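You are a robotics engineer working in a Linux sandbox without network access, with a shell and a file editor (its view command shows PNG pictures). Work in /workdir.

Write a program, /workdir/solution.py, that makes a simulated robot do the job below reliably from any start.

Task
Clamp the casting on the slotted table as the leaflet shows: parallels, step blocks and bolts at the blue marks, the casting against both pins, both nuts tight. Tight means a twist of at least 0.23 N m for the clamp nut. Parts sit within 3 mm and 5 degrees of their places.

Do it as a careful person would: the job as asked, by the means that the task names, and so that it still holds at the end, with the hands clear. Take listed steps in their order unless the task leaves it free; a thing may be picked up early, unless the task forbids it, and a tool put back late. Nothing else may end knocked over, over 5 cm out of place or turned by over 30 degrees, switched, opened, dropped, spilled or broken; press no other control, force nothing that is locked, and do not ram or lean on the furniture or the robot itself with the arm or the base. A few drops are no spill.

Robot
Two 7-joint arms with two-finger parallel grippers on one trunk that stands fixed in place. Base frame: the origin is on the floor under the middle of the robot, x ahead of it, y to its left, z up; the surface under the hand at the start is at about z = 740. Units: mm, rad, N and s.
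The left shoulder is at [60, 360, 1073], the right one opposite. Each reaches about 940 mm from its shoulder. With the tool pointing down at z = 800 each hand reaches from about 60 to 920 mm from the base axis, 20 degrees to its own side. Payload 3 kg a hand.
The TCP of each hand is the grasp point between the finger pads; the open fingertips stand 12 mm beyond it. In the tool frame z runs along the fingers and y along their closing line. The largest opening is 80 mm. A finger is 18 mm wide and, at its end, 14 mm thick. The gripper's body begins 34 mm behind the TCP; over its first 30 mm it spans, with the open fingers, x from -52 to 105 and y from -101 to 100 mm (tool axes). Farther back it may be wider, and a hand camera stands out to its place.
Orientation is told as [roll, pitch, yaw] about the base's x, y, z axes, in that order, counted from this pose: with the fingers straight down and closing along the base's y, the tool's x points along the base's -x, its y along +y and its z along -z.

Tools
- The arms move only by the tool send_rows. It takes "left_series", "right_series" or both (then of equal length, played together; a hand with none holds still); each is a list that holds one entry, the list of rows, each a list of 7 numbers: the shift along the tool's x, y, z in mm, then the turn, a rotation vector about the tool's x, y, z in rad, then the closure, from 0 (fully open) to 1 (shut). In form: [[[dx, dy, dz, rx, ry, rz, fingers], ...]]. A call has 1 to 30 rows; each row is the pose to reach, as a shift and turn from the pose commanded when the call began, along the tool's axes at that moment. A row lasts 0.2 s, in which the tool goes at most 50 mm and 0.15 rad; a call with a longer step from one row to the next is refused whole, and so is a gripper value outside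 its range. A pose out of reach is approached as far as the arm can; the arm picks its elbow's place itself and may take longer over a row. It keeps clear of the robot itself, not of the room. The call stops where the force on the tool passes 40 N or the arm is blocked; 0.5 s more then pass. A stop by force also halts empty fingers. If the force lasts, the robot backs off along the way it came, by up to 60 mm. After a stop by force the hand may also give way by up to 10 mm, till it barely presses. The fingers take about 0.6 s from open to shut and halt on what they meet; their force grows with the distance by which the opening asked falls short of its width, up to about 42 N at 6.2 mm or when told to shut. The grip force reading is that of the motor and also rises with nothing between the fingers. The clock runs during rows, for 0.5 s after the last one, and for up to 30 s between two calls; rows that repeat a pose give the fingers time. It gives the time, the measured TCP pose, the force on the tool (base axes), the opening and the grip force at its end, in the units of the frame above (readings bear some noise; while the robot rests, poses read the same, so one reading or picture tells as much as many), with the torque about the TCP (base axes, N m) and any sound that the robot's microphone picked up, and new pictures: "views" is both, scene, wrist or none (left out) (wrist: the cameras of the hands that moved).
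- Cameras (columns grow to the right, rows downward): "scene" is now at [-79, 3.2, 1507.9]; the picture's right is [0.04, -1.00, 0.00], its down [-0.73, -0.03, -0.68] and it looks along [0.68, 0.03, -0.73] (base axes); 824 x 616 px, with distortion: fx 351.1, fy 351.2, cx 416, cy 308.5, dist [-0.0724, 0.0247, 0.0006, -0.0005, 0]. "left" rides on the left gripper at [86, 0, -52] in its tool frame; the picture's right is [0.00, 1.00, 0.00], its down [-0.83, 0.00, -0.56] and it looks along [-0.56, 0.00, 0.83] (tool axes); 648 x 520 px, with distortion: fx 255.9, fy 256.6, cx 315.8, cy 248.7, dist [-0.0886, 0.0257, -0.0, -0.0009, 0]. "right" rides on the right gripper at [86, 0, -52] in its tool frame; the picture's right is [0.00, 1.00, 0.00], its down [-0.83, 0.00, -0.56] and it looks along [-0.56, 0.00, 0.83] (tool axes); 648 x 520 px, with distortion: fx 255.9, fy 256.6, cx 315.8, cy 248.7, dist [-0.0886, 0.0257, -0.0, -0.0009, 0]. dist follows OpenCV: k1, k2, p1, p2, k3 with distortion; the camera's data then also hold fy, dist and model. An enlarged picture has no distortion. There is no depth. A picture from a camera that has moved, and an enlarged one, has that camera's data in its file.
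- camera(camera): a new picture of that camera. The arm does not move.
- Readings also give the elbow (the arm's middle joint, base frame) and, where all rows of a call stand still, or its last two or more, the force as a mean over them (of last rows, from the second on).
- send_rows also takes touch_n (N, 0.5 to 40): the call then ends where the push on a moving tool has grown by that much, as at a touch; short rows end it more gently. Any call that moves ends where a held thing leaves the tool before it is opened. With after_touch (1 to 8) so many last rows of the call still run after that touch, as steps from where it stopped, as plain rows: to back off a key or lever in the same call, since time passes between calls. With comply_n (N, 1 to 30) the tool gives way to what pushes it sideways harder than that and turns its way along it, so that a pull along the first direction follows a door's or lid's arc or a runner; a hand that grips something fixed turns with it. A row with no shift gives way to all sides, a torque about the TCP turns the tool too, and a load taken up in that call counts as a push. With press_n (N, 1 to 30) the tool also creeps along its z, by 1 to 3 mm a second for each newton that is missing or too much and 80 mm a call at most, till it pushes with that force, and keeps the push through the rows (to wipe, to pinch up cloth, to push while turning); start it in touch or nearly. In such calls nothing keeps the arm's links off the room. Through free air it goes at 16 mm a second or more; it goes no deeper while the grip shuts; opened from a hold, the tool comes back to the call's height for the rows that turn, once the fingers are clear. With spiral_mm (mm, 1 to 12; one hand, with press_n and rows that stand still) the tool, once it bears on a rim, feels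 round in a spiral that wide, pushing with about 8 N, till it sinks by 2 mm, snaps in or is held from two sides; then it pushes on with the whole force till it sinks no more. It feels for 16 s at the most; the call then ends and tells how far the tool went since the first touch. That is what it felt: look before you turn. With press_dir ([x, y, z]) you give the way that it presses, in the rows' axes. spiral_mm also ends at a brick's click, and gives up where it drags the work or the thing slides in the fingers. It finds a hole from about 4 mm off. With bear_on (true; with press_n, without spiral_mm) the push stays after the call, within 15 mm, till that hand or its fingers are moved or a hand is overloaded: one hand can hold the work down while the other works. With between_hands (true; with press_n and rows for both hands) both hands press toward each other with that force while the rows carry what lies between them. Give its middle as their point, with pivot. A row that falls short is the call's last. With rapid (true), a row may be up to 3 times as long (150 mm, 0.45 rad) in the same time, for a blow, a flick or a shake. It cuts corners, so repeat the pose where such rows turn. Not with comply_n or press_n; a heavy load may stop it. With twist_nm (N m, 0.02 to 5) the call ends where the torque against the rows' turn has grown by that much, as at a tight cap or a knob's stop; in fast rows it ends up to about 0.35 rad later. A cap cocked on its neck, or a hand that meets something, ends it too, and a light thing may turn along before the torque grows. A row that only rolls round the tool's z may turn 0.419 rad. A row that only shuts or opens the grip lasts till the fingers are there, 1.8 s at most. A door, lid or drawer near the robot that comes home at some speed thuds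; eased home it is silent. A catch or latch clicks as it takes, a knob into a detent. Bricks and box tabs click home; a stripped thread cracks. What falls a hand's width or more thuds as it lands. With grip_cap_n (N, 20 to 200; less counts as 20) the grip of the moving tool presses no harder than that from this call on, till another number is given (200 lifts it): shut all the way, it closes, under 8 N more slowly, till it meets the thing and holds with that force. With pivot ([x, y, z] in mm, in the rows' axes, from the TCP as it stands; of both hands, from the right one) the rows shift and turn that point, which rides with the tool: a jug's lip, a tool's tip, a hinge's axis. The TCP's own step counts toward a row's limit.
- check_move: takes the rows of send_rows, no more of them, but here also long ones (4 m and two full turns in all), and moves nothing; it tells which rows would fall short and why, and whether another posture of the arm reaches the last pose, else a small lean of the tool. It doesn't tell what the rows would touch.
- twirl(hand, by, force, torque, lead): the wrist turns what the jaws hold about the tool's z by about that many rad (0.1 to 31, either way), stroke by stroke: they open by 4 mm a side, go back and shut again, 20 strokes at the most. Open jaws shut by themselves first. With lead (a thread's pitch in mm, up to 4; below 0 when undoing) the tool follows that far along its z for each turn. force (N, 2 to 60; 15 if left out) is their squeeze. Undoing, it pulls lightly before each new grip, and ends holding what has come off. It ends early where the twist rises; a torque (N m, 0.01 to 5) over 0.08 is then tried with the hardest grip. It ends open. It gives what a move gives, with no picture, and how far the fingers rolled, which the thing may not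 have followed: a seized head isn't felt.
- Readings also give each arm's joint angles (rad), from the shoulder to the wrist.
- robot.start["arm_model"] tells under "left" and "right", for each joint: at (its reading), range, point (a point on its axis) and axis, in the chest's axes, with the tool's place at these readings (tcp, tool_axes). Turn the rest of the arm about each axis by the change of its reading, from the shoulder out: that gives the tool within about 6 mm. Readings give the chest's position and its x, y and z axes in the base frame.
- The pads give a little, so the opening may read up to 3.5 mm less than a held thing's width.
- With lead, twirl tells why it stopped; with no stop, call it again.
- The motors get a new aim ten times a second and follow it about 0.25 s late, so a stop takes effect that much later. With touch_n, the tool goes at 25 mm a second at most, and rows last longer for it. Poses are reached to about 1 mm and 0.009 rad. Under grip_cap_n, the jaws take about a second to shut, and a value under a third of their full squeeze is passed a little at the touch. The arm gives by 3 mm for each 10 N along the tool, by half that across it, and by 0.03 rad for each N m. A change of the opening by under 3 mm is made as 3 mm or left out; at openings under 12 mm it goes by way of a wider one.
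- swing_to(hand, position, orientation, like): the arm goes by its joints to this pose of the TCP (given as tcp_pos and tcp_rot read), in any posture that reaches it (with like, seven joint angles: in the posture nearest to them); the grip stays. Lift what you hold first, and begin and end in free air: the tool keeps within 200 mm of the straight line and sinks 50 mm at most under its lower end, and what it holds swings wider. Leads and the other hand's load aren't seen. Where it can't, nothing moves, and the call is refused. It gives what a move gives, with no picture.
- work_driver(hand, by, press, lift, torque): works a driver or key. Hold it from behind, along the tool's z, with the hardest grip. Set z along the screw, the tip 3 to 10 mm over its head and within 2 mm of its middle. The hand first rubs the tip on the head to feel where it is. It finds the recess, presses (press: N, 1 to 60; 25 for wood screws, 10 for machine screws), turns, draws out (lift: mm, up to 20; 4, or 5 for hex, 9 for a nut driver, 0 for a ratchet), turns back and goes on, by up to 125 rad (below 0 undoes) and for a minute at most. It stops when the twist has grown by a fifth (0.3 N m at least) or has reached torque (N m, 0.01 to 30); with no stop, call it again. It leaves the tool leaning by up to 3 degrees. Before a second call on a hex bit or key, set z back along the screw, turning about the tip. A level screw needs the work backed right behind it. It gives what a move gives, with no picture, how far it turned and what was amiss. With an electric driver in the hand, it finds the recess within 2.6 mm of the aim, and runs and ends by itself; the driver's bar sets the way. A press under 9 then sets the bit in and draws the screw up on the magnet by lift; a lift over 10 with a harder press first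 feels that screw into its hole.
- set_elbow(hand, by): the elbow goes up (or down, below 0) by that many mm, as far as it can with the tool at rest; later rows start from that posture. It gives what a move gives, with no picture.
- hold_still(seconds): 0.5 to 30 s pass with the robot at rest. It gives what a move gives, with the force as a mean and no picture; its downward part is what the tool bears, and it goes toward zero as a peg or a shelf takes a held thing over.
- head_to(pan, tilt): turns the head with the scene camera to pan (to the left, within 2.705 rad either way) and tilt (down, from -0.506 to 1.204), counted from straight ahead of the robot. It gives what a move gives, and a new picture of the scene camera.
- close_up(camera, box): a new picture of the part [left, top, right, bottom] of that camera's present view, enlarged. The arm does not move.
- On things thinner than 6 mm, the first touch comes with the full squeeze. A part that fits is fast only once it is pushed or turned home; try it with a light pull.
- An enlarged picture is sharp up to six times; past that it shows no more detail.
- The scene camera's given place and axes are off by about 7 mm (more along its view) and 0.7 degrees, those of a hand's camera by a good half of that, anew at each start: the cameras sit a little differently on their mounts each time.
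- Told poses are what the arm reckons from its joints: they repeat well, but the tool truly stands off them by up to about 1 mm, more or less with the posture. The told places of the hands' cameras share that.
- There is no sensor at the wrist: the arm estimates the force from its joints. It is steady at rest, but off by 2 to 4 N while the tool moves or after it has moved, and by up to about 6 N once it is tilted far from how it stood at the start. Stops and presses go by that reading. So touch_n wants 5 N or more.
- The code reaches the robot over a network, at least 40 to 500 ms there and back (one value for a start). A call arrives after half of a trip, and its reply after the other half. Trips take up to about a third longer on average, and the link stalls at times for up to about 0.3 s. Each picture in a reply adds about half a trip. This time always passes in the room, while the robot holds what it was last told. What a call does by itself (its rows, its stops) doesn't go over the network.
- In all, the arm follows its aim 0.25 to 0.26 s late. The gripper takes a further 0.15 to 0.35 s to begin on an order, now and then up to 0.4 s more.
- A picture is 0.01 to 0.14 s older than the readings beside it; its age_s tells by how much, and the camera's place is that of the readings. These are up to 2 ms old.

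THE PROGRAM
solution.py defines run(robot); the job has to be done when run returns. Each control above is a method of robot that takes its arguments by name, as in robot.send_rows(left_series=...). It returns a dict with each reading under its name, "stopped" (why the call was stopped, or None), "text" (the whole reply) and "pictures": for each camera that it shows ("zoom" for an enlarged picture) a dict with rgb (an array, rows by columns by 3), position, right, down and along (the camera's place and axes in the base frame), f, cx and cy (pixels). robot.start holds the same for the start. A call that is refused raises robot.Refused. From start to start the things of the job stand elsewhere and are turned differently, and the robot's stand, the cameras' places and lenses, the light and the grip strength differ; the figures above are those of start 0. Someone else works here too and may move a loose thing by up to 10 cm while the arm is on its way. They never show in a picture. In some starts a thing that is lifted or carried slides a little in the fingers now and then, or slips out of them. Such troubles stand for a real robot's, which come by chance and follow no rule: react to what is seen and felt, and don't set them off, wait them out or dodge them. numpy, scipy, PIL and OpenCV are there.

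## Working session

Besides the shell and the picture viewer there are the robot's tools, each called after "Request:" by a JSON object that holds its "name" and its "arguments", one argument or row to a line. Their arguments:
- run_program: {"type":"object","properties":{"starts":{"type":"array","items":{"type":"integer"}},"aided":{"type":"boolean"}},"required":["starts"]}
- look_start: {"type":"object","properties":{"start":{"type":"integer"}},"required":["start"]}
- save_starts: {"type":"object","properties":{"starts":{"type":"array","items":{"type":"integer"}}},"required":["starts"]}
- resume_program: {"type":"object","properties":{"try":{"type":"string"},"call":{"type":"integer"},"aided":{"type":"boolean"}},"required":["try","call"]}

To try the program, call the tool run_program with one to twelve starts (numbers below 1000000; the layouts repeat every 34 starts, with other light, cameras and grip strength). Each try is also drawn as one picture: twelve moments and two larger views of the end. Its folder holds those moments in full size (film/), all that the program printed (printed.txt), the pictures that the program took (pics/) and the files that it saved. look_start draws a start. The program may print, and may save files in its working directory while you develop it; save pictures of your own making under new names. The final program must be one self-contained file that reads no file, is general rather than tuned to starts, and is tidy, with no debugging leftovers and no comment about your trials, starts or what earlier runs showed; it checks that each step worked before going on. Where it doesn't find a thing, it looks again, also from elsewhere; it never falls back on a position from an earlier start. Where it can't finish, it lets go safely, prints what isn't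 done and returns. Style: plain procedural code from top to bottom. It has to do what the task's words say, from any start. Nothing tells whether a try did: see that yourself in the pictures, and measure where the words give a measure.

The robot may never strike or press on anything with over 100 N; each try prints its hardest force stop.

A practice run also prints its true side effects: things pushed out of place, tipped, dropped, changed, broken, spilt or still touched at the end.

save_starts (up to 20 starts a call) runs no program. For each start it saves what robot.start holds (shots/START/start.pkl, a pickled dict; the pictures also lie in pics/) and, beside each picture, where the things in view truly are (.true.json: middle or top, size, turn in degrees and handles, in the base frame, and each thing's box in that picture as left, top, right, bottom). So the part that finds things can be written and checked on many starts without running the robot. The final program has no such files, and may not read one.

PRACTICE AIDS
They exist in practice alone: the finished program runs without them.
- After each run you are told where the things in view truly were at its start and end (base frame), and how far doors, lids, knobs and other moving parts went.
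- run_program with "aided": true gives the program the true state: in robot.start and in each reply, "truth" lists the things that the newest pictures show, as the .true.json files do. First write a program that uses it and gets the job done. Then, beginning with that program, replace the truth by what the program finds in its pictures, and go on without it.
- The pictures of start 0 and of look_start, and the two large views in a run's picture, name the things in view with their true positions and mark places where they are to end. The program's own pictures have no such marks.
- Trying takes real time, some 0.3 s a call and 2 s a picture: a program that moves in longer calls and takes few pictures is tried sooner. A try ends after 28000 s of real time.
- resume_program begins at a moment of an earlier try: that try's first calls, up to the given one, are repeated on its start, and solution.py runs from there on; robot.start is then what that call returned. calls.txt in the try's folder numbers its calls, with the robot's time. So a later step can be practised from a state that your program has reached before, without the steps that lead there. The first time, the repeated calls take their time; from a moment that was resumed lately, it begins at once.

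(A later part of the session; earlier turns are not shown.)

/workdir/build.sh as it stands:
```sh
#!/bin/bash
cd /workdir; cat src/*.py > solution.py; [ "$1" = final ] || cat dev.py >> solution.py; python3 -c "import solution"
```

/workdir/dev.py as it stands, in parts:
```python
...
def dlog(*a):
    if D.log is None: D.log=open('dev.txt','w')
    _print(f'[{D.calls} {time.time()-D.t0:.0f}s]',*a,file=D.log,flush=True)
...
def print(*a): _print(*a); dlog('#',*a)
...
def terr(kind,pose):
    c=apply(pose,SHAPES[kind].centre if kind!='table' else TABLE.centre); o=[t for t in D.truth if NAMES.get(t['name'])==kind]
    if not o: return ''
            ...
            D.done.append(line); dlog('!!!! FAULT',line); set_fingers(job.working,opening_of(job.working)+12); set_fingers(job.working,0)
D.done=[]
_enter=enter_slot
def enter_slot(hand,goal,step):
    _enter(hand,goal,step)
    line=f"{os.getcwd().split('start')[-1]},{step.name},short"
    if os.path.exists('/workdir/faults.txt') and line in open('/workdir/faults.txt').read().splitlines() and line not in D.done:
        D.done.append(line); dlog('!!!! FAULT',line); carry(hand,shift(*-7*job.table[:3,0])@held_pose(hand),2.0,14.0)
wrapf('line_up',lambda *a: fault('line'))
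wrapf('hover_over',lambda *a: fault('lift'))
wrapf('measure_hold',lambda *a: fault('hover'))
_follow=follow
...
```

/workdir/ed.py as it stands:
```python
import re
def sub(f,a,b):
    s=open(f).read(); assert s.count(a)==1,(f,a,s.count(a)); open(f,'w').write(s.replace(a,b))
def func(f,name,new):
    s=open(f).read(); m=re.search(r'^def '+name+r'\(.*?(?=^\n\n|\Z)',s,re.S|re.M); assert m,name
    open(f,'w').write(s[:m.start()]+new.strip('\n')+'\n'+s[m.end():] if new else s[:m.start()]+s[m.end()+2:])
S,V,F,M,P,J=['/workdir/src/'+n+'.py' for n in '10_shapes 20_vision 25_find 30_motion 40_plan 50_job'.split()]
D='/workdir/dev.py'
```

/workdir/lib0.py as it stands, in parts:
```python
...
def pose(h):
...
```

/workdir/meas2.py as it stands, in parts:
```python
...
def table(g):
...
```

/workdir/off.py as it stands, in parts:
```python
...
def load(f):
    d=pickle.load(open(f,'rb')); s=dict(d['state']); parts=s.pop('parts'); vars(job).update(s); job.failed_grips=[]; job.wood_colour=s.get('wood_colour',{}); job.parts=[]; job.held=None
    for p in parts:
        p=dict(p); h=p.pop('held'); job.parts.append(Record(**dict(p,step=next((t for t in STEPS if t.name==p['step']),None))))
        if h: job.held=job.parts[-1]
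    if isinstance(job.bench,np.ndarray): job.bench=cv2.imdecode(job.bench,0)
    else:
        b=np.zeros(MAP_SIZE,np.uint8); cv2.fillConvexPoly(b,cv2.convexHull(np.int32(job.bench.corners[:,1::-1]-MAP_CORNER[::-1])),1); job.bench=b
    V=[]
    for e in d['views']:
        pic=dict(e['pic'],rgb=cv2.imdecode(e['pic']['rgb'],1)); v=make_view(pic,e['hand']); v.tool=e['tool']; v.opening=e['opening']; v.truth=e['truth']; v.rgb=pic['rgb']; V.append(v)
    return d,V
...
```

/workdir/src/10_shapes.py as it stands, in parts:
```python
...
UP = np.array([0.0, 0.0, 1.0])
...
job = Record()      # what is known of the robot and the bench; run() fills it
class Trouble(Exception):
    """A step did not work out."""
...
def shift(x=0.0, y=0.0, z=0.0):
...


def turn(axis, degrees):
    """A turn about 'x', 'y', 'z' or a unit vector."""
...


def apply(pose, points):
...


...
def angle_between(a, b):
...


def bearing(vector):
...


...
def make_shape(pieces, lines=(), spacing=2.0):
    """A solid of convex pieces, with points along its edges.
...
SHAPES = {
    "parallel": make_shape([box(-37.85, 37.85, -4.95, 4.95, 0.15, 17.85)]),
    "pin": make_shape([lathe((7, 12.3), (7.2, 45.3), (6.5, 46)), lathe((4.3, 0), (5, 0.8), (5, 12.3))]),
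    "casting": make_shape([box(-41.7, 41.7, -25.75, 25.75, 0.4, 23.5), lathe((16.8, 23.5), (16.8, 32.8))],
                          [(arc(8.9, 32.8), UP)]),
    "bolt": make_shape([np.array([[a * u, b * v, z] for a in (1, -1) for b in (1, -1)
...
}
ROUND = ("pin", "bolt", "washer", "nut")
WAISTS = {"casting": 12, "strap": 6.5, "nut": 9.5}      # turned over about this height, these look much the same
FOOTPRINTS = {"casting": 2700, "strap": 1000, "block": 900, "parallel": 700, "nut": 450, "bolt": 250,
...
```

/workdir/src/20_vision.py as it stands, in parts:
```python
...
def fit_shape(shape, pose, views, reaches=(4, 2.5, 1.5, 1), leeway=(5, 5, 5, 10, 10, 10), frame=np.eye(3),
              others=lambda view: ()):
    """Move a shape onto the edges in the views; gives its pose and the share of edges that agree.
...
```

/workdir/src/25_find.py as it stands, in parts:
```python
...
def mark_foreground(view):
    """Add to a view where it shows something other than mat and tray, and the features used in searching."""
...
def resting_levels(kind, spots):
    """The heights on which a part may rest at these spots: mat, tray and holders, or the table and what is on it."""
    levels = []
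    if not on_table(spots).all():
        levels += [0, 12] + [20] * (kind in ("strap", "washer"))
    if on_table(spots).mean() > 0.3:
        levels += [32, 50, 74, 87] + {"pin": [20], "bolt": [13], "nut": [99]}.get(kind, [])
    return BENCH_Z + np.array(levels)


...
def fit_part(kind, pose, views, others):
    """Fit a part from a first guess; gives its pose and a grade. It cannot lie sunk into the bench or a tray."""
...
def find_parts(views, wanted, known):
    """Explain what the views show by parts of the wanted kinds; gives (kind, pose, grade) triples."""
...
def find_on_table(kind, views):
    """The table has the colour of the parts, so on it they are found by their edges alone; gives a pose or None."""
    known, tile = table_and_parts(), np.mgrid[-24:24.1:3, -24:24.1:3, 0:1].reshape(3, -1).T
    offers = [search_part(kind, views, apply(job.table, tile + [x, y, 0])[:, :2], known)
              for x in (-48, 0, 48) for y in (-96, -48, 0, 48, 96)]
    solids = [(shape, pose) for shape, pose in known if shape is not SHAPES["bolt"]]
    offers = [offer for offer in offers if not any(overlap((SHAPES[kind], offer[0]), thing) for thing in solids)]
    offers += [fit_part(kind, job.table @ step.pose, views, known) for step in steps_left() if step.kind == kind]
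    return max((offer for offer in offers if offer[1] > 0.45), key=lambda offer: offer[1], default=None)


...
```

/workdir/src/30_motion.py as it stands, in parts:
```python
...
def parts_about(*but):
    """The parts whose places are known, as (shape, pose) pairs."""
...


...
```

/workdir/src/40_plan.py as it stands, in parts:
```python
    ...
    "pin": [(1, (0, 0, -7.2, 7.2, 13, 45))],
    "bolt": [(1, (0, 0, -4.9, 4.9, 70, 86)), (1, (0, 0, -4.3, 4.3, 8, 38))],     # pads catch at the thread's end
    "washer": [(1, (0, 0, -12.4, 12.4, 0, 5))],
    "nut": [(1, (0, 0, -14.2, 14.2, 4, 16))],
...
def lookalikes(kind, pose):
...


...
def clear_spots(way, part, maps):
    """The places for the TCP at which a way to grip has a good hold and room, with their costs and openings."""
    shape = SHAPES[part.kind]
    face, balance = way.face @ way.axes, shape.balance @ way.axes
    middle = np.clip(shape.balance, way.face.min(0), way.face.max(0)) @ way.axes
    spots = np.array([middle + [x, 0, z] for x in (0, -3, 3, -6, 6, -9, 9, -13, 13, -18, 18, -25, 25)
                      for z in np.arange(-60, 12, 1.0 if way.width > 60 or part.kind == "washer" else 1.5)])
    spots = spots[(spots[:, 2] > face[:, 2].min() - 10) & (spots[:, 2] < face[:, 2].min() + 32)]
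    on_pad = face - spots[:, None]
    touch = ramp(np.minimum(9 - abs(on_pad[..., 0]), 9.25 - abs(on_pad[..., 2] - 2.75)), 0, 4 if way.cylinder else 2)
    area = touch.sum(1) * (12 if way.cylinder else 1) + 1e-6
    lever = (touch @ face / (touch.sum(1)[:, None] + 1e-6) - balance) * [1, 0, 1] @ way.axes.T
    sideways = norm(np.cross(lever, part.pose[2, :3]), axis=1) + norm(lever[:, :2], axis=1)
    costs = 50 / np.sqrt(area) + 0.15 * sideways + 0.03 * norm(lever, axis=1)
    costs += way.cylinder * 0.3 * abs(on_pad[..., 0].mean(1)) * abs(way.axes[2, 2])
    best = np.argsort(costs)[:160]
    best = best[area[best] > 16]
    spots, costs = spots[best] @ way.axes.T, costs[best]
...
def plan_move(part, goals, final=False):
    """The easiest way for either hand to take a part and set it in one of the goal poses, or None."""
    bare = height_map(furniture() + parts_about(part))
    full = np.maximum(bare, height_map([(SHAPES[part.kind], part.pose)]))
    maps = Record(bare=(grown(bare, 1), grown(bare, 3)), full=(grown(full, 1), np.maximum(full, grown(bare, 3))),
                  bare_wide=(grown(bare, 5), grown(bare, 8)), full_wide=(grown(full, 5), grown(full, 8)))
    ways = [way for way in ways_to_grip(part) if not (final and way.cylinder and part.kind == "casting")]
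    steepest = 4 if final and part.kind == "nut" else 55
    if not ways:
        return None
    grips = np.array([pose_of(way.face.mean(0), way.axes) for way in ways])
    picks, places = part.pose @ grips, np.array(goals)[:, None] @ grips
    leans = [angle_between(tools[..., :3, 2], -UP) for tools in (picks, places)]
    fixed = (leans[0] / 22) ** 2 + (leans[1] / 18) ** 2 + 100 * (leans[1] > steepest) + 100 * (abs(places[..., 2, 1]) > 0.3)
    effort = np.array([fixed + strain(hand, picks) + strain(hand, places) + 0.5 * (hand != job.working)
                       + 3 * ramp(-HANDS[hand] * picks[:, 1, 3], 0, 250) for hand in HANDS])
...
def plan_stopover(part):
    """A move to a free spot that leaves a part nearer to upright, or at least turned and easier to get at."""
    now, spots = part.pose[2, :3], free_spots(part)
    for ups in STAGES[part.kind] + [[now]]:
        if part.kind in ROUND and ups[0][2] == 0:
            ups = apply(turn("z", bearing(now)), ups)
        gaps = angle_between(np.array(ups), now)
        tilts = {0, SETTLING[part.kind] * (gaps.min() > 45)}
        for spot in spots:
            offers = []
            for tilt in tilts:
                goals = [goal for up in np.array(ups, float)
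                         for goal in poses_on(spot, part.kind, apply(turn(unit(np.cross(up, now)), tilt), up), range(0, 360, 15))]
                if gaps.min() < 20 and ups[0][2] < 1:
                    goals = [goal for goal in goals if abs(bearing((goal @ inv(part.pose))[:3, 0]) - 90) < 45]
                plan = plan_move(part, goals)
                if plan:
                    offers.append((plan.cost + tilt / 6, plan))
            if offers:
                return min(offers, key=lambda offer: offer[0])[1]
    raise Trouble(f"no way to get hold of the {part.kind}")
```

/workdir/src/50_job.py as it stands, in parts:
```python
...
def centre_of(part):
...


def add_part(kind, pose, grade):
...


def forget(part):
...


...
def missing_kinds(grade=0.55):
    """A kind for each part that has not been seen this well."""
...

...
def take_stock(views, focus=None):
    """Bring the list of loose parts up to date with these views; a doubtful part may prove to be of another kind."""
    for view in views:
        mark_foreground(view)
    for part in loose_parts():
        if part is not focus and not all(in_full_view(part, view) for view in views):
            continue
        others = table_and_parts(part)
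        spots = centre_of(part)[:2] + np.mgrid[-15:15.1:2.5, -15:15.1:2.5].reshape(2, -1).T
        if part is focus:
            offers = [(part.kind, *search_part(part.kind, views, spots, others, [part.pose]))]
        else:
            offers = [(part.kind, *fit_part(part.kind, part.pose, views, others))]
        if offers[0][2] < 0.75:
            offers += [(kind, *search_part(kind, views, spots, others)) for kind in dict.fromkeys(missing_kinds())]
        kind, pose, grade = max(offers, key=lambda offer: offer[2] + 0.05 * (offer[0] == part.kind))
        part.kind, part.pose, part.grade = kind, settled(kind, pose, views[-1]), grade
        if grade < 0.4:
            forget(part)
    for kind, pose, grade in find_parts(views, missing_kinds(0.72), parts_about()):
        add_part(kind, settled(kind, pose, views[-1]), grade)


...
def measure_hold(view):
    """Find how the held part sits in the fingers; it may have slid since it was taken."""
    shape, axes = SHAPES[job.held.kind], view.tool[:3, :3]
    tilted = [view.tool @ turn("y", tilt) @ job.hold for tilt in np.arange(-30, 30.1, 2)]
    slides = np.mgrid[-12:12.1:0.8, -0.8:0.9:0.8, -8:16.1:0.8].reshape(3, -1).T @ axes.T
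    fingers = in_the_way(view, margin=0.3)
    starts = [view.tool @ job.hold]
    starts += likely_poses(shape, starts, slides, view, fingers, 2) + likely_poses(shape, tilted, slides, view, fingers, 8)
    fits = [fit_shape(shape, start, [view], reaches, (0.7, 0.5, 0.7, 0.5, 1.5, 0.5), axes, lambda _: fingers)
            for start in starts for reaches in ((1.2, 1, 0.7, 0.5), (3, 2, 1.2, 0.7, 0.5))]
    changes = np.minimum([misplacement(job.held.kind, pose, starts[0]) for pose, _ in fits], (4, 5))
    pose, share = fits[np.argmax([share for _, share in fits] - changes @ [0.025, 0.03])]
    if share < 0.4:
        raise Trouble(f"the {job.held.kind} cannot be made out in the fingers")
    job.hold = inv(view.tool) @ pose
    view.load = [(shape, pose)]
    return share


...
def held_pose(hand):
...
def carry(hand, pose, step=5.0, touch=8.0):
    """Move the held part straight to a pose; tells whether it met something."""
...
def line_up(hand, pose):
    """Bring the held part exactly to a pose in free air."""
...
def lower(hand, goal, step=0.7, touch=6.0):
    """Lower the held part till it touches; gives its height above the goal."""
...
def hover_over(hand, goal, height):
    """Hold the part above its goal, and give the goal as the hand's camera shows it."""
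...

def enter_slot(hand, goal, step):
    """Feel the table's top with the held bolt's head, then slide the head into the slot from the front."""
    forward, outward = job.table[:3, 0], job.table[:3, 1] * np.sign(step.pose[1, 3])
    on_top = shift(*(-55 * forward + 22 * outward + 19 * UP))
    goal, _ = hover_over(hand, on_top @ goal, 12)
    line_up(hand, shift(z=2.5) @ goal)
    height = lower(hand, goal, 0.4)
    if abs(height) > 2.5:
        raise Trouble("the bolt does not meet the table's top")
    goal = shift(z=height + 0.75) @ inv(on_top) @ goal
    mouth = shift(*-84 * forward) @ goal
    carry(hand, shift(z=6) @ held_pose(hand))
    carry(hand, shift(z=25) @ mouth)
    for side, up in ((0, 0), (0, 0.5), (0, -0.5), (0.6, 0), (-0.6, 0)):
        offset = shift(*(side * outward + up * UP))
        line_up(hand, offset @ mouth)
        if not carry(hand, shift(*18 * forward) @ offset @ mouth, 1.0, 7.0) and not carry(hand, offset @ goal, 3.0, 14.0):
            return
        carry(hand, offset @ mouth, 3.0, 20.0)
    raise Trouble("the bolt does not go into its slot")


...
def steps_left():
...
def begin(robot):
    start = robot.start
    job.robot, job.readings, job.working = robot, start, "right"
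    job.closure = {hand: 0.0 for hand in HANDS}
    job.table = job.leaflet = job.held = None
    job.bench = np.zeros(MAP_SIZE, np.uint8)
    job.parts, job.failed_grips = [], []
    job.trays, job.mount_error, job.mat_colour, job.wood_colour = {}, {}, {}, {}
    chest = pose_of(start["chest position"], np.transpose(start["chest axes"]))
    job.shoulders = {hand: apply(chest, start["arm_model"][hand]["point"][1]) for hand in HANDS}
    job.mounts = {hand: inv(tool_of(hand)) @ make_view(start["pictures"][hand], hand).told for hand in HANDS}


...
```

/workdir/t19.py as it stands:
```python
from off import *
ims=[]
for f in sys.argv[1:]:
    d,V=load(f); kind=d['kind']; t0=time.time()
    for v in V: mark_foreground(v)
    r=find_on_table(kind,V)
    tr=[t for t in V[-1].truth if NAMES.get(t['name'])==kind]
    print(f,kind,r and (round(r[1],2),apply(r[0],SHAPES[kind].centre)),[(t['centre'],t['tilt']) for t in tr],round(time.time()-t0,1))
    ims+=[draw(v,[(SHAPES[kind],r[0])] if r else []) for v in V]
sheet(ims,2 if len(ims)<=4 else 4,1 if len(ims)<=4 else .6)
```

View /workdir/m.png

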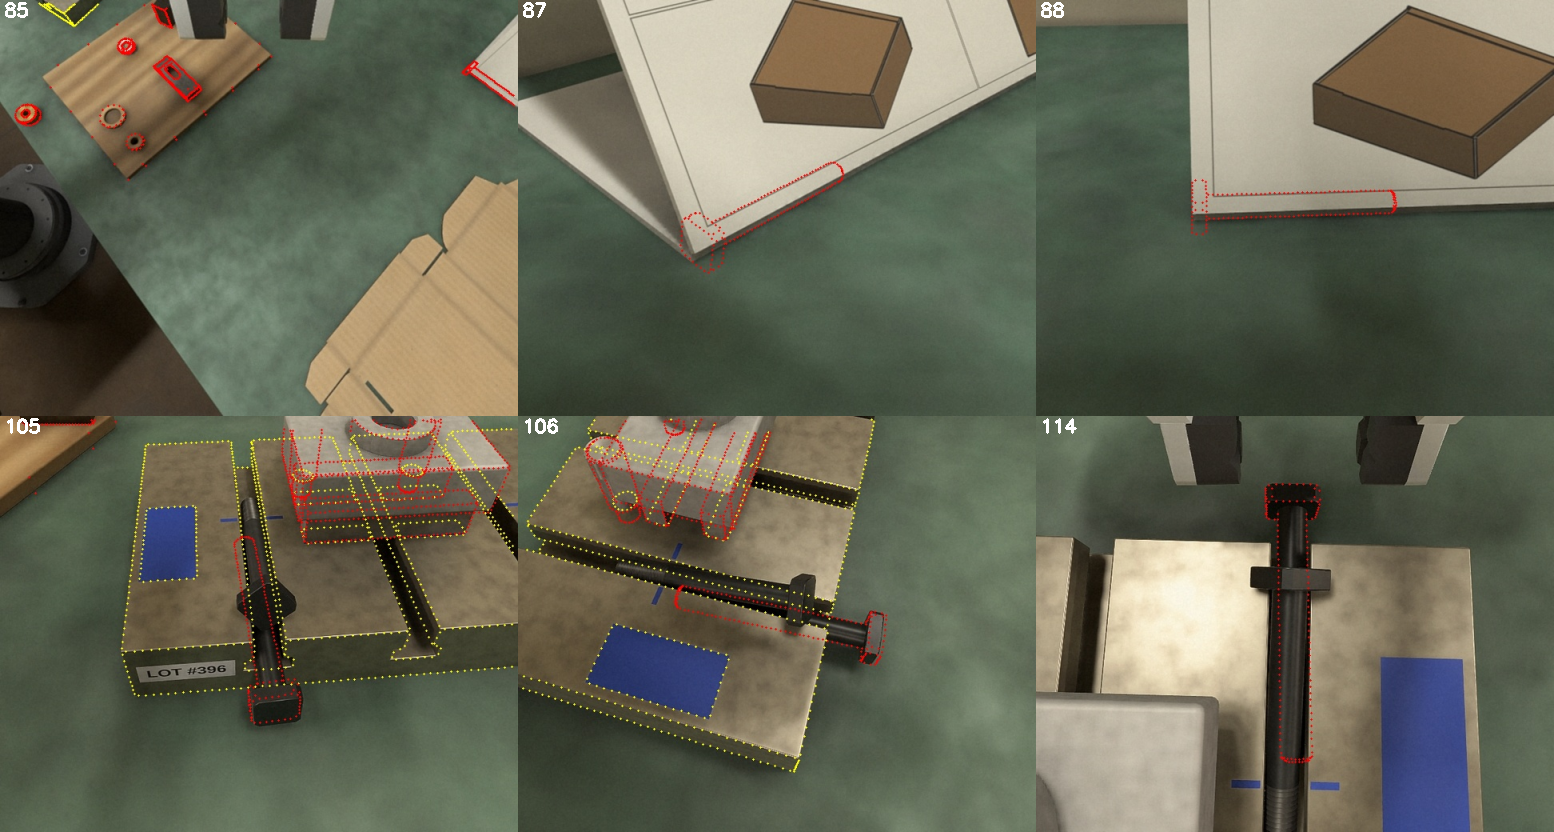

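```bash
cd /workdir && python3 - <<'E'
from ed import *
sub(S,'''ROUND = ("pin", "bolt", "washer", "nut")
''','''BOLT_HEAD, BOLT_SHANK = (make_shape([piece], spacing=1.0) for piece in SHAPES["bolt"].pieces)
ROUND = ("pin", "bolt", "washer", "nut")
''')
sub(F,'"bolt": [13], ','"bolt": [9, 13], ')
sub(F,'''    offers += [fit_part(kind, job.table @ step.pose, views, known) for step in steps_left() if step.kind == kind]
''','''    guesses = [step.pose for step in steps_left() if step.kind == kind]
    if kind == "bolt":      # it may lie in a slot, with its head sticking out
        guesses += [turn("z", yaw) @ shift(x, y, -14) @ turn("y", 90)
                    for yaw in (0, 180) for x in range(-107, -76, 5) for y in (-60, 0, 60)]
    offers += [fit_part(kind, job.table @ guess, views, known) for guess in guesses]
''')
sub(P,'''    "bolt": [(1, (0, 0, -4.9, 4.9, 70, 86)), (1, (0, 0, -4.3, 4.3, 8, 38))],     # pads catch at the thread's end
''','''    "bolt": [(1, (0, 0, -4.9, 4.9, 70, 86)), (1, (0, 0, -4.3, 4.3, 8, 38)),     # pads catch at the thread's end
             (0, (-8.8, 8.8, -7, 7, 0, 6)), (1, (-7, 7, -8.8, 8.8, 0, 6))],
''')
sub(P,'''    on_pad = face - spots[:, None]
''','''    points = shape.points @ way.axes
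    bulges = points[abs(points[:, 1] - middle[1]) > way.width / 2 + 2] - spots[:, None]
    spots = spots[~np.any((abs(bulges[..., 0]) < 9) & (abs(bulges[..., 2] - 2.75) < 9.25), 1)]
    on_pad = face - spots[:, None]
''')
sub(P,'''                return min(offers, key=lambda offer: offer[0])[1]
''','''                return min(offers, key=lambda offer: offer[0])[1]
    if part.grade < 0.55:
        forget(part)
        job.decoys.append((SHAPES[part.kind], part.pose))
''')
sub(J,'find_parts(views, missing_kinds(0.72), parts_about())','find_parts(views, missing_kinds(0.72), parts_about() + job.decoys)')
sub(J,'job.parts, job.failed_grips = [], []','job.parts, job.decoys, job.failed_grips = [], [], []')
sub(J,'''    if share < 0.4:
        return False
''','''    if share < (0.58 if part.kind == "bolt" else 0.4):      # a slot's edges look much like a shank's
        return False
''')
func(J,'enter_slot','''
def turn_of_head(pose, view):
    """By how many degrees a view shows a bolt's square head to be turned from this pose."""
    fits = [fit_shape(BOLT_HEAD, pose @ turn("z", yaw), [view], (2, 1.5, 1, 0.7, 0.5), (1, 1, 1, 0.1, 0.1, 8),
                      pose[:3, :3], lambda _: [(BOLT_SHANK, pose, -0.4)]) for yaw in range(-40, 41, 10)]
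    votes = [np.exp(25 * share + 4j * np.radians(bearing((inv(pose) @ head)[:3, 0])))
             for head, share in fits + [(pose, 0.5)]]
    return np.degrees(np.angle(sum(votes))) / 4


def enter_slot(hand, goal, step):
    """Feel the table's top with the held bolt's head, then slide the head into the slot from the front."""
    forward, outward = job.table[:3, 0], job.table[:3, 1] * np.sign(step.pose[1, 3])
    on_top = shift(*(-55 * forward + 22 * outward + 19 * UP))
    for aside, above in ((0, 0.75), (0, 1.25), (0, 0.25), (0.6, 0.75), (-0.6, 0.75)):
        stand, view = hover_over(hand, on_top @ goal, 12)
        job.hold = job.hold @ turn("z", turn_of_head(held_pose(hand), view))
        line_up(hand, shift(z=2.5) @ stand)
        height = lower(hand, stand, 0.4)
        if abs(height) > 2.5:
            raise Trouble("the bolt does not meet the table's top")
        end = shift(*aside * outward + (height + above) * UP) @ inv(on_top) @ stand
        mouth = shift(*-84 * forward) @ end
        carry(hand, shift(z=6) @ held_pose(hand))
        carry(hand, shift(z=25) @ mouth)
        line_up(hand, mouth)
        if not carry(hand, shift(*18 * forward) @ mouth, 1.0, 7.0) and not carry(hand, end, 3.0, 14.0):
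            return
        carry(hand, shift(*-10 * forward) @ mouth, 3.0, 20.0)
    raise Trouble("the bolt does not go into its slot")
''')
sub(D,'''D.done=[]
''','''D.done=[]
_toh=turn_of_head
def turn_of_head(pose,view):
    r=_toh(pose,view); dlog(f'  head {r:.1f}',terr('bolt',pose@turn('z',r))[-10:])
    for w,a in (('yaw',25),('jam',9)):
        line=f"{os.getcwd().split('start')[-1]},{D.step.name},{w}"
        if os.path.exists('/workdir/faults.txt') and line in open('/workdir/faults.txt').read().splitlines() and line not in D.done:
            D.done.append(line); dlog('!!!! FAULT',line); return r+a
    return r
''')
E
./build.sh; cat t23.py; python3 t19.py runs/023_start47/d047_table_bolt.pkl runs/022_start37/d065_table_bolt.pkl runs/019_start9/d056_table_bolt.pkl; python3 t23.py 023_start47 023_start17 017_start14 2>&1 | tail -60
```

```text
from off import *
import off,re; off.within_reach=lambda h,s: True
for r in sys.argv[1:]:
    L=open(f'runs/{r}/dev.txt').read().splitlines()
    for f in sorted(glob.glob(f'runs/{r}/d*_stock.pkl')):
        n=int(f.split('/d')[-1][:3]); i=next((i for i,l in enumerate(L) if f'stock v{n-1} ' in l),None)
        if i is None or 'plan' not in L[i+1]: continue
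        d,V=load(f)
        if d['focus'] is None: continue
        part=job.parts[d['focus']]; step=steps_left()[0]
        if part.kind!=step.kind or part.kind in('washer',): continue
        take_stock(V,part)
        t=time.time(); p=plan_move(part,lookalikes(step.kind,shift(z=2.5*(step.kind=='washer'))@job.table@step.pose),final=True)
        new=p and f"{p.hand} cost {p.cost:.1f} w {p.width:.0f} open {p.opening:.0f} at {p.tool[:3,3].round(1)} lean {angle_between((part.pose@p.tool)[:3,2],-UP):.0f}/{angle_between((p.goal@p.tool)[:3,2],-UP):.0f}"
        old=L[i+1].split('s ',2)[-1] if 1 else ''
        m=re.search(r'cost ([\d.]+)',L[i+1])
        if (p is None)!=(m is None) or (p and abs(p.cost-float(m[1]))>0.6): print(r,step.name,f'{time.time()-t:.1f}s\n   old',L[i+1].split('] ',1)[1],'\n   new',new)
runs/023_start47/d047_table_bolt.pkl bolt (np.float64(0.87), array([533.51,  70.73, 758.15])) [([533.0, 71.0, 758.0], 90), ([494.0, -301.0, 796.0], 0)] 4.2
runs/022_start37/d065_table_bolt.pkl bolt None [([614.0, 112.0, 797.0], 0), ([483.0, -329.0, 796.0], 0)] 4.4
runs/019_start9/d056_table_bolt.pkl bolt None [([600.0, 10.0, 797.0], 0), ([557.0, -385.0, 796.0], 0)] 3.7
Traceback (most recent call last):
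  File "/workdir/t23.py", line 12, in <module>
    take_stock(V,part)
    ~~~~~~~~~~^^^^^^^^
  File "<string>", line 1317, in take_stock
AttributeError: 'types.SimpleNamespace' object has no attribute 'decoys'
```

```bash
cd /workdir && sed -i 's/job.failed_grips=\[\];/job.failed_grips=[]; job.decoys=[];/' off.py && python3 t23.py 023_start47 023_start17 017_start14 023_start38 2>&1 | tail -40; cat > t27.py <<'E'
from off import *
import off; off.within_reach=lambda h,s: True
d,V=load('runs/023_start47/d047_table_bolt.pkl')
for v in V: mark_foreground(v)
add_part('bolt',*find_on_table('bolt',V)); part=job.parts[-1]; step=steps_left()[0]
take_stock(V,part); print(part.grade,apply(inv(job.table),centre_of(part)),angle_between(part.pose[:3,2],UP))
for i in range(4):
    p=plan_move(part,lookalikes('bolt',job.table@step.pose),final=True); fin=p is not None
    p=p or plan_stopover(part)
    print(fin,f"{p.hand} cost {p.cost:.1f} w {p.width:.0f} open {p.opening:.0f} at {p.tool[:3,3].round(1)} lean {angle_between((part.pose@p.tool)[:3,2],-UP):.0f}/{angle_between((p.goal@p.tool)[:3,2],-UP):.0f}",p.goal[2,:3],p.goal[:3,3])
    if fin: break
    part.pose=p.goal
E
python3 t27.py
```

```text
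017_start14 front parallel 0.4s
   old plan parallel 3.5s left cost 30.3 w 76 open 80 at [ 0.  12.3 17.6] lean 33/55 
   new None
017_start14 right bolt 1.2s
   old plan bolt 1.9s right cost 4.4 w 10 open 22 at [ 0.   0.  54.4] lean 0/0 
   new right cost 5.2 w 10 open 22 at [ 0.   0.  80.5] lean 0/0
0.8688802422724681 [-37.46  60.03 -13.87] 89.86277649007182
False left cost 16.8 w 18 open 30 at [-6.7  0.  -3.6] lean 5/5 [-1.    0.02 -0.  ] [ 490.2  -121.38  748.93]
True right cost 24.2 w 10 open 22 at [-8.5  0.2 78.5] lean 45/45 [ 0. -0.  1.] [570.09  78.8  753.  ]
```

```bash
cd /workdir && python3 - <<'E'
from ed import *
sub(P,'''steepest = 4 if final and part.kind == "nut" else 55''','''steepest = {"nut": 4, "bolt": 20}.get(part.kind, 55) if final else 55''')
E
python3 t27.py; ./build.sh; cat > faults.txt <<'E'
81,left bolt,yaw
39,right bolt,jam
39,left strap,line
40,left bolt,carry
40,right washer,hover
42,right bolt,hover
42,left step block,hover
43,left bolt,line
43,right strap,carry
E
```

```text
0.8688802422724681 [-37.46  60.03 -13.87] 89.86277649007182
False left cost 16.8 w 18 open 30 at [-6.7  0.  -3.6] lean 5/5 [-1.    0.02 -0.  ] [ 490.2  -121.38  748.93]
False right cost 21.0 w 9 open 21 at [-8.5  0.2 38. ] lean 45/45 [0. 0. 1.] [460.  -90.  739.9]
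True right cost 5.5 w 10 open 22 at [ 0.   0.  80.5] lean 0/0 [ 0. -0.  1.] [570.09  78.8  753.  ]
```

Request:
{"name": "run_program", "arguments": {
  "starts": [47,81,39,40,42,43],
  "aided": true
}}

```text
start 47: the program ran to its end; ended at 1529 s after 839 calls; force stops 0; side effects: none; picture: runs/024_start47/film.png
truly, at the start (base frame, mm): slotted table middle [583.0, 20.0, 756.0], turned -77.0 degrees; aluminium casting middle [722.0, 368.0, 768.0], turned 164.0 degrees; stop pin middle [481.0, 437.0, 775.0], turned 108.0 degrees; tee bolt middle [505.0, 394.0, 796.0], turned -107.0 degrees; steel parallel middle [722.0, -332.0, 761.0], turned 87.0 degrees; step block middle [685.0, 228.0, 773.0], turned -172.0 degrees; strap clamp middle [611.0, 381.0, 766.0], turned -107.0 degrees; clamp washer middle [562.0, 292.0, 762.0], turned -107.0 degrees; stop pin middle [405.0, -396.0, 763.0], turned 33.0 degrees; tee bolt middle [494.0, -301.0, 796.0], turned -89.0 degrees; steel parallel middle [667.0, -290.0, 761.0], turned -132.0 degrees; step block middle [672.0, -214.0, 773.0], turned 108.0 degrees; strap clamp middle [600.0, -319.0, 766.0], turned -89.0 degrees; clamp washer middle [578.0, -220.0, 762.0], turned -89.0 degrees; clamp nut middle [465.0, 273.0, 760.0], turned -37.0 degrees; clamp nut middle [406.0, -209.0, 748.0], turned -128.0 degrees
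truly, at the end (base frame, mm): slotted table middle [583.0, 20.0, 756.0], turned -77.0 degrees; aluminium casting middle [583.0, 20.0, 806.0], turned 102.0 degrees; stop pin middle [609.0, 57.0, 783.0], turned 102.0 degrees; tee bolt middle [571.0, 79.0, 798.0], turned -173.0 degrees; steel parallel middle [596.0, 24.0, 781.0], turned 103.0 degrees; step block middle [550.0, 114.0, 793.0], turned -77.0 degrees; strap clamp middle [569.0, 86.0, 820.0], turned 101.0 degrees; clamp washer middle [571.0, 79.0, 829.0], turned -121.0 degrees; stop pin middle [622.0, -2.0, 783.0], turned 46.0 degrees; tee bolt middle [597.0, -38.0, 798.0], turned -83.0 degrees; steel parallel middle [569.0, 17.0, 781.0], turned -77.0 degrees; step block middle [593.0, -79.0, 793.0], turned -78.0 degrees; strap clamp middle [598.0, -48.0, 820.0], turned -78.0 degrees; clamp washer middle [596.0, -39.0, 829.0], turned -78.0 degrees; clamp nut middle [571.0, 79.0, 840.0], turned 77.0 degrees; clamp nut middle [597.0, -38.0, 840.0], turned 10.0 degrees
Mishap: the bolt does not meet the table's top.
Mishap: the washer does not go down over the bolt.
Mishap: the washer is not where it was.
The casting is clamped.

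start 81: the program ran to its end; ended at 1393 s after 756 calls; force stops 0; side effects: none; picture: runs/024_start81/film.png
truly, at the start (base frame, mm): slotted table middle [583.0, 20.0, 756.0], turned -77.0 degrees; aluminium casting middle [723.0, 367.0, 768.0], turned 164.0 degrees; stop pin middle [481.0, 437.0, 775.0], turned 108.0 degrees; tee bolt middle [505.0, 394.0, 796.0], turned -107.0 degrees; steel parallel middle [722.0, -332.0, 761.0], turned 87.0 degrees; step block middle [685.0, 228.0, 773.0], turned -172.0 degrees; strap clamp middle [612.0, 381.0, 766.0], turned -107.0 degrees; clamp washer middle [563.0, 292.0, 762.0], turned -107.0 degrees; stop pin middle [405.0, -396.0, 763.0], turned 33.0 degrees; tee bolt middle [494.0, -301.0, 796.0], turned -89.0 degrees; steel parallel middle [667.0, -290.0, 761.0], turned -133.0 degrees; step block middle [672.0, -214.0, 773.0], turned 108.0 degrees; strap clamp middle [600.0, -319.0, 766.0], turned -89.0 degrees; clamp washer middle [578.0, -220.0, 762.0], turned -89.0 degrees; clamp nut middle [465.0, 273.0, 760.0], turned -37.0 degrees; clamp nut middle [406.0, -209.0, 748.0], turned -128.0 degrees
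truly, at the end (base frame, mm): slotted table middle [583.0, 20.0, 756.0], turned -78.0 degrees; aluminium casting middle [584.0, 20.0, 806.0], turned 102.0 degrees; stop pin middle [609.0, 57.0, 783.0], turned 89.0 degrees; tee bolt middle [571.0, 79.0, 798.0], turned -173.0 degrees; steel parallel middle [598.0, 23.0, 781.0], turned 102.0 degrees; step block middle [550.0, 115.0, 793.0], turned -78.0 degrees; strap clamp middle [569.0, 88.0, 820.0], turned 103.0 degrees; clamp washer middle [571.0, 78.0, 829.0], turned -173.0 degrees; stop pin middle [622.0, -2.0, 783.0], turned 46.0 degrees; tee bolt middle [597.0, -38.0, 798.0], turned -83.0 degrees; steel parallel middle [570.0, 17.0, 781.0], turned -78.0 degrees; step block middle [593.0, -80.0, 793.0], turned -78.0 degrees; strap clamp middle [598.0, -47.0, 820.0], turned -78.0 degrees; clamp washer middle [597.0, -38.0, 829.0], turned -83.0 degrees; clamp nut middle [571.0, 79.0, 840.0], turned 82.0 degrees; clamp nut middle [597.0, -38.0, 840.0], turned 5.0 degrees
Mishap: the nut is not where it was.
The casting is clamped.

start 39: the program ran to its end; ended at 1533 s after 771 calls; force stops 0; side effects: none; picture: runs/024_start39/film.png
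truly, at the start (base frame, mm): slotted table middle [621.0, 74.0, 756.0], turned -100.0 degrees; aluminium casting middle [717.0, 494.0, 765.0], turned -91.0 degrees; stop pin middle [451.0, 472.0, 763.0], turned 45.0 degrees; tee bolt middle [550.0, 388.0, 796.0], turned -89.0 degrees; steel parallel middle [754.0, -375.0, 761.0], turned -159.0 degrees; step block middle [811.0, 354.0, 768.0], turned 128.0 degrees; strap clamp middle [654.0, 410.0, 766.0], turned -89.0 degrees; clamp washer middle [636.0, 309.0, 762.0], turned -89.0 degrees; stop pin middle [579.0, -271.0, 775.0], turned -142.0 degrees; tee bolt middle [564.0, -216.0, 796.0], turned -115.0 degrees; steel parallel middle [734.0, -302.0, 761.0], turned 163.0 degrees; step block middle [809.0, -233.0, 773.0], turned -69.0 degrees; strap clamp middle [651.0, -277.0, 766.0], turned -115.0 degrees; clamp washer middle [675.0, -178.0, 762.0], turned -115.0 degrees; clamp nut middle [519.0, 325.0, 760.0], turned -11.0 degrees; clamp nut middle [637.0, -79.0, 754.0], turned 158.0 degrees
truly, at the end (base frame, mm): slotted table middle [621.0, 74.0, 756.0], turned -100.0 degrees; aluminium casting middle [621.0, 72.0, 806.0], turned -100.0 degrees; stop pin middle [659.0, 98.0, 783.0], turned 11.0 degrees; tee bolt middle [631.0, 133.0, 797.0], turned -99.0 degrees; steel parallel middle [635.0, 72.0, 781.0], turned -100.0 degrees; step block middle [626.0, 175.0, 793.0], turned -100.0 degrees; strap clamp middle [634.0, 143.0, 820.0], turned 80.0 degrees; clamp washer middle [636.0, 309.0, 762.0], turned -89.0 degrees; stop pin middle [649.0, 39.0, 783.0], turned -91.0 degrees; tee bolt middle [609.0, 15.0, 797.0], turned -104.0 degrees; steel parallel middle [607.0, 77.0, 781.0], turned 80.0 degrees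; step block middle [593.0, -22.0, 793.0], turned -101.0 degrees; strap clamp middle [607.0, 7.0, 820.0], turned -100.0 degrees; clamp washer middle [675.0, -178.0, 762.0], turned -115.0 degrees; clamp nut middle [519.0, 325.0, 760.0], turned -11.0 degrees; clamp nut middle [637.0, -79.0, 754.0], turned 158.0 degrees
Mishap: the right bolt does not sit in its place.
Mishap: the strap slipped out.
The left bolt seems to be out of its place.
Mishap: the fingers met something at the bolt.
Mishap: the strap is not where it was.
Mishap: the right strap does not sit in its place.
Mishap: the right strap does not sit in its place.
Mishap: the right strap does not sit in its place.
Mishap: the right strap does not sit in its place.
Mishap: the right strap does not sit in its place.
Giving up: too many mishaps.
Not done: the right strap is not in its place; the right washer is not in its place; the left washer is not in its place; the right nut is not in its place; the left nut is not in its place.

start 40: the program ran to its end; ended at 1363 s after 776 calls; force stops 0; side effects: none; picture: runs/024_start40/film.png
truly, at the start (base frame, mm): slotted table middle [709.0, 26.0, 756.0], turned -102.0 degrees; aluminium casting middle [873.0, 336.0, 756.0], turned -52.0 degrees; stop pin middle [573.0, 460.0, 747.0], turned 90.0 degrees; tee bolt middle [573.0, 351.0, 796.0], turned -91.0 degrees; steel parallel middle [792.0, -306.0, 761.0], turned 150.0 degrees; step block middle [747.0, 218.0, 773.0], turned 1.0 degrees; strap clamp middle [678.0, 370.0, 766.0], turned -91.0 degrees; clamp washer middle [657.0, 270.0, 762.0], turned -91.0 degrees; stop pin middle [629.0, -343.0, 775.0], turned 37.0 degrees; tee bolt middle [564.0, -304.0, 796.0],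 turned -90.0 degrees; steel parallel middle [719.0, -368.0, 761.0], turned -60.0 degrees; step block middle [741.0, -219.0, 773.0], turned 116.0 degrees; strap clamp middle [669.0, -324.0, 766.0], turned -90.0 degrees; clamp washer middle [649.0, -224.0, 762.0], turned -90.0 degrees; clamp nut middle [631.0, 325.0, 760.0], turned -133.0 degrees; clamp nut middle [553.0, -150.0, 748.0], turned -132.0 degrees
truly, at the end (base frame, mm): slotted table middle [709.0, 26.0, 756.0], turned -102.0 degrees; aluminium casting middle [710.0, 27.0, 806.0], turned -102.0 degrees; stop pin middle [748.0, 48.0, 783.0], turned 5.0 degrees; tee bolt middle [723.0, 84.0, 798.0], turned -108.0 degrees; steel parallel middle [696.0, 30.0, 781.0], turned 78.0 degrees; step block middle [718.0, 126.0, 793.0], turned -103.0 degrees; strap clamp middle [725.0, 93.0, 820.0], turned 78.0 degrees; clamp washer middle [723.0, 85.0, 829.0], turned -106.0 degrees; stop pin middle [735.0, -10.0, 783.0], turned 33.0 degrees; tee bolt middle [698.0, -33.0, 798.0], turned -108.0 degrees; step block middle [676.0, -69.0, 793.0], turned -103.0 degrees; strap clamp middle [695.0, -42.0, 820.0], turned -103.0 degrees; clamp washer middle [697.0, -33.0, 829.0], turned -53.0 degrees; clamp nut middle [698.0, -33.0, 840.0], turned -37.0 degrees; clamp nut middle [723.0, 84.0, 840.0], turned 53.0 degrees; clamp parts board middle [672.0, 325.0, 752.0], turned -91.0 degrees
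Mishap: the bolt slipped out.
Mishap: the washer slipped out.
The casting is clamped.

start 42: the program ran to its end; ended at 1722 s after 965 calls; force stops 0; side effects: none; picture: runs/024_start42/film.png
truly, at the start (base frame, mm): slotted table middle [759.0, -84.0, 756.0], turned -106.0 degrees; aluminium casting middle [901.0, 228.0, 767.0], turned -144.0 degrees; stop pin middle [569.0, 249.0, 763.0], turned -121.0 degrees; tee bolt middle [655.0, 217.0, 796.0], turned -85.0 degrees; steel parallel middle [879.0, -424.0, 749.0], turned 158.0 degrees; step block middle [901.0, 113.0, 773.0], turned 90.0 degrees; strap clamp middle [758.0, 247.0, 766.0], turned -85.0 degrees; clamp washer middle [747.0, 145.0, 762.0], turned -85.0 degrees; stop pin middle [676.0, -507.0, 763.0], turned 169.0 degrees; tee bolt middle [599.0, -381.0, 796.0], turned -89.0 degrees; steel parallel middle [799.0, -399.0, 761.0], turned -93.0 degrees; step block middle [743.0, -326.0, 773.0], turned -63.0 degrees; strap clamp middle [705.0, -400.0, 766.0], turned -89.0 degrees; clamp washer middle [683.0, -300.0, 762.0], turned -89.0 degrees; clamp nut middle [566.0, 127.0, 748.0], turned -146.0 degrees; clamp nut middle [622.0, -309.0, 760.0], turned -175.0 degrees
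truly, at the end (base frame, mm): slotted table middle [759.0, -84.0, 756.0], turned -106.0 degrees; aluminium casting middle [760.0, -84.0, 806.0], turned -107.0 degrees; stop pin middle [800.0, -64.0, 783.0], turned -173.0 degrees; tee bolt middle [776.0, -26.0, 798.0], turned -112.0 degrees; steel parallel middle [773.0, -89.0, 781.0], turned -106.0 degrees; step block middle [776.0, 15.0, 793.0], turned -107.0 degrees; strap clamp middle [778.0, -18.0, 820.0], turned 74.0 degrees; clamp washer middle [776.0, -26.0, 829.0], turned -172.0 degrees; stop pin middle [783.0, -122.0, 783.0], turned 169.0 degrees; tee bolt middle [743.0, -141.0, 798.0], turned -112.0 degrees; steel parallel middle [746.0, -80.0, 781.0], turned -107.0 degrees; step block middle [721.0, -175.0, 793.0], turned -107.0 degrees; strap clamp middle [741.0, -150.0, 820.0], turned -108.0 degrees; clamp washer middle [743.0, -142.0, 829.0], turned -53.0 degrees; clamp nut middle [776.0, -26.0, 840.0], turned -32.0 degrees; clamp nut middle [743.0, -141.0, 840.0], turned -32.0 degrees
Mishap: the parallel is not where it was.
Mishap: the casting slipped out.
Mishap: the bolt met something.
Mishap: the block met something.
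Mishap: the left strap does not sit in its place.
The casting is clamped.

start 43: the program ran to its end; ended at 1510 s after 864 calls; force stops 0; side effects: none; picture: runs/024_start43/film.png
truly, at the start (base frame, mm): slotted table middle [686.0, -88.0, 756.0], turned -86.0 degrees; aluminium casting middle [742.0, 275.0, 768.0], turned -116.0 degrees; stop pin middle [611.0, 360.0, 763.0], turned 35.0 degrees; tee bolt middle [547.0, 237.0, 796.0], turned -89.0 degrees; steel parallel middle [820.0, -467.0, 749.0], turned -143.0 degrees; step block middle [755.0, 165.0, 773.0], turned 23.0 degrees; strap clamp middle [652.0, 258.0, 766.0], turned -89.0 degrees; clamp washer middle [633.0, 158.0, 762.0], turned -89.0 degrees; stop pin middle [567.0, -436.0, 775.0], turned -88.0 degrees; tee bolt middle [557.0, -386.0, 796.0], turned -100.0 degrees; steel parallel middle [716.0, -433.0, 761.0], turned -100.0 degrees; step block middle [743.0, -240.0, 752.0], turned 8.0 degrees; strap clamp middle [657.0, -423.0, 766.0], turned -100.0 degrees; clamp washer middle [654.0, -321.0, 762.0], turned -100.0 degrees; clamp nut middle [532.0, 189.0, 760.0], turned 77.0 degrees; clamp nut middle [558.0, -208.0, 748.0], turned 3.0 degrees
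truly, at the end (base frame, mm): slotted table middle [686.0, -88.0, 756.0], turned -86.0 degrees; aluminium casting middle [687.0, -87.0, 806.0], turned -85.0 degrees; stop pin middle [717.0, -55.0, 783.0], turned 5.0 degrees; tee bolt middle [691.0, -147.0, 798.0], turned -91.0 degrees; steel parallel middle [701.0, -86.0, 781.0], turned -85.0 degrees; step block middle [667.0, 12.0, 793.0], turned -85.0 degrees; strap clamp middle [681.0, -18.0, 820.0], turned 94.0 degrees; clamp washer middle [682.0, -28.0, 829.0], turned -92.0 degrees; stop pin middle [722.0, -115.0, 783.0], turned -63.0 degrees; tee bolt middle [681.0, -28.0, 798.0], turned -91.0 degrees; steel parallel middle [672.0, -89.0, 781.0], turned -85.0 degrees; step block middle [682.0, -186.0, 793.0], turned -85.0 degrees; strap clamp middle [691.0, -157.0, 820.0], turned -85.0 degrees; clamp washer middle [691.0, -147.0, 829.0], turned -102.0 degrees; clamp nut middle [691.0, -147.0, 840.0], turned -162.0 degrees; clamp nut middle [681.0, -28.0, 840.0], turned 153.0 degrees
Mishap: the bolt met something.
Mishap: no way to get hold of the bolt.
Mishap: the strap slipped out.
The casting is clamped.
```

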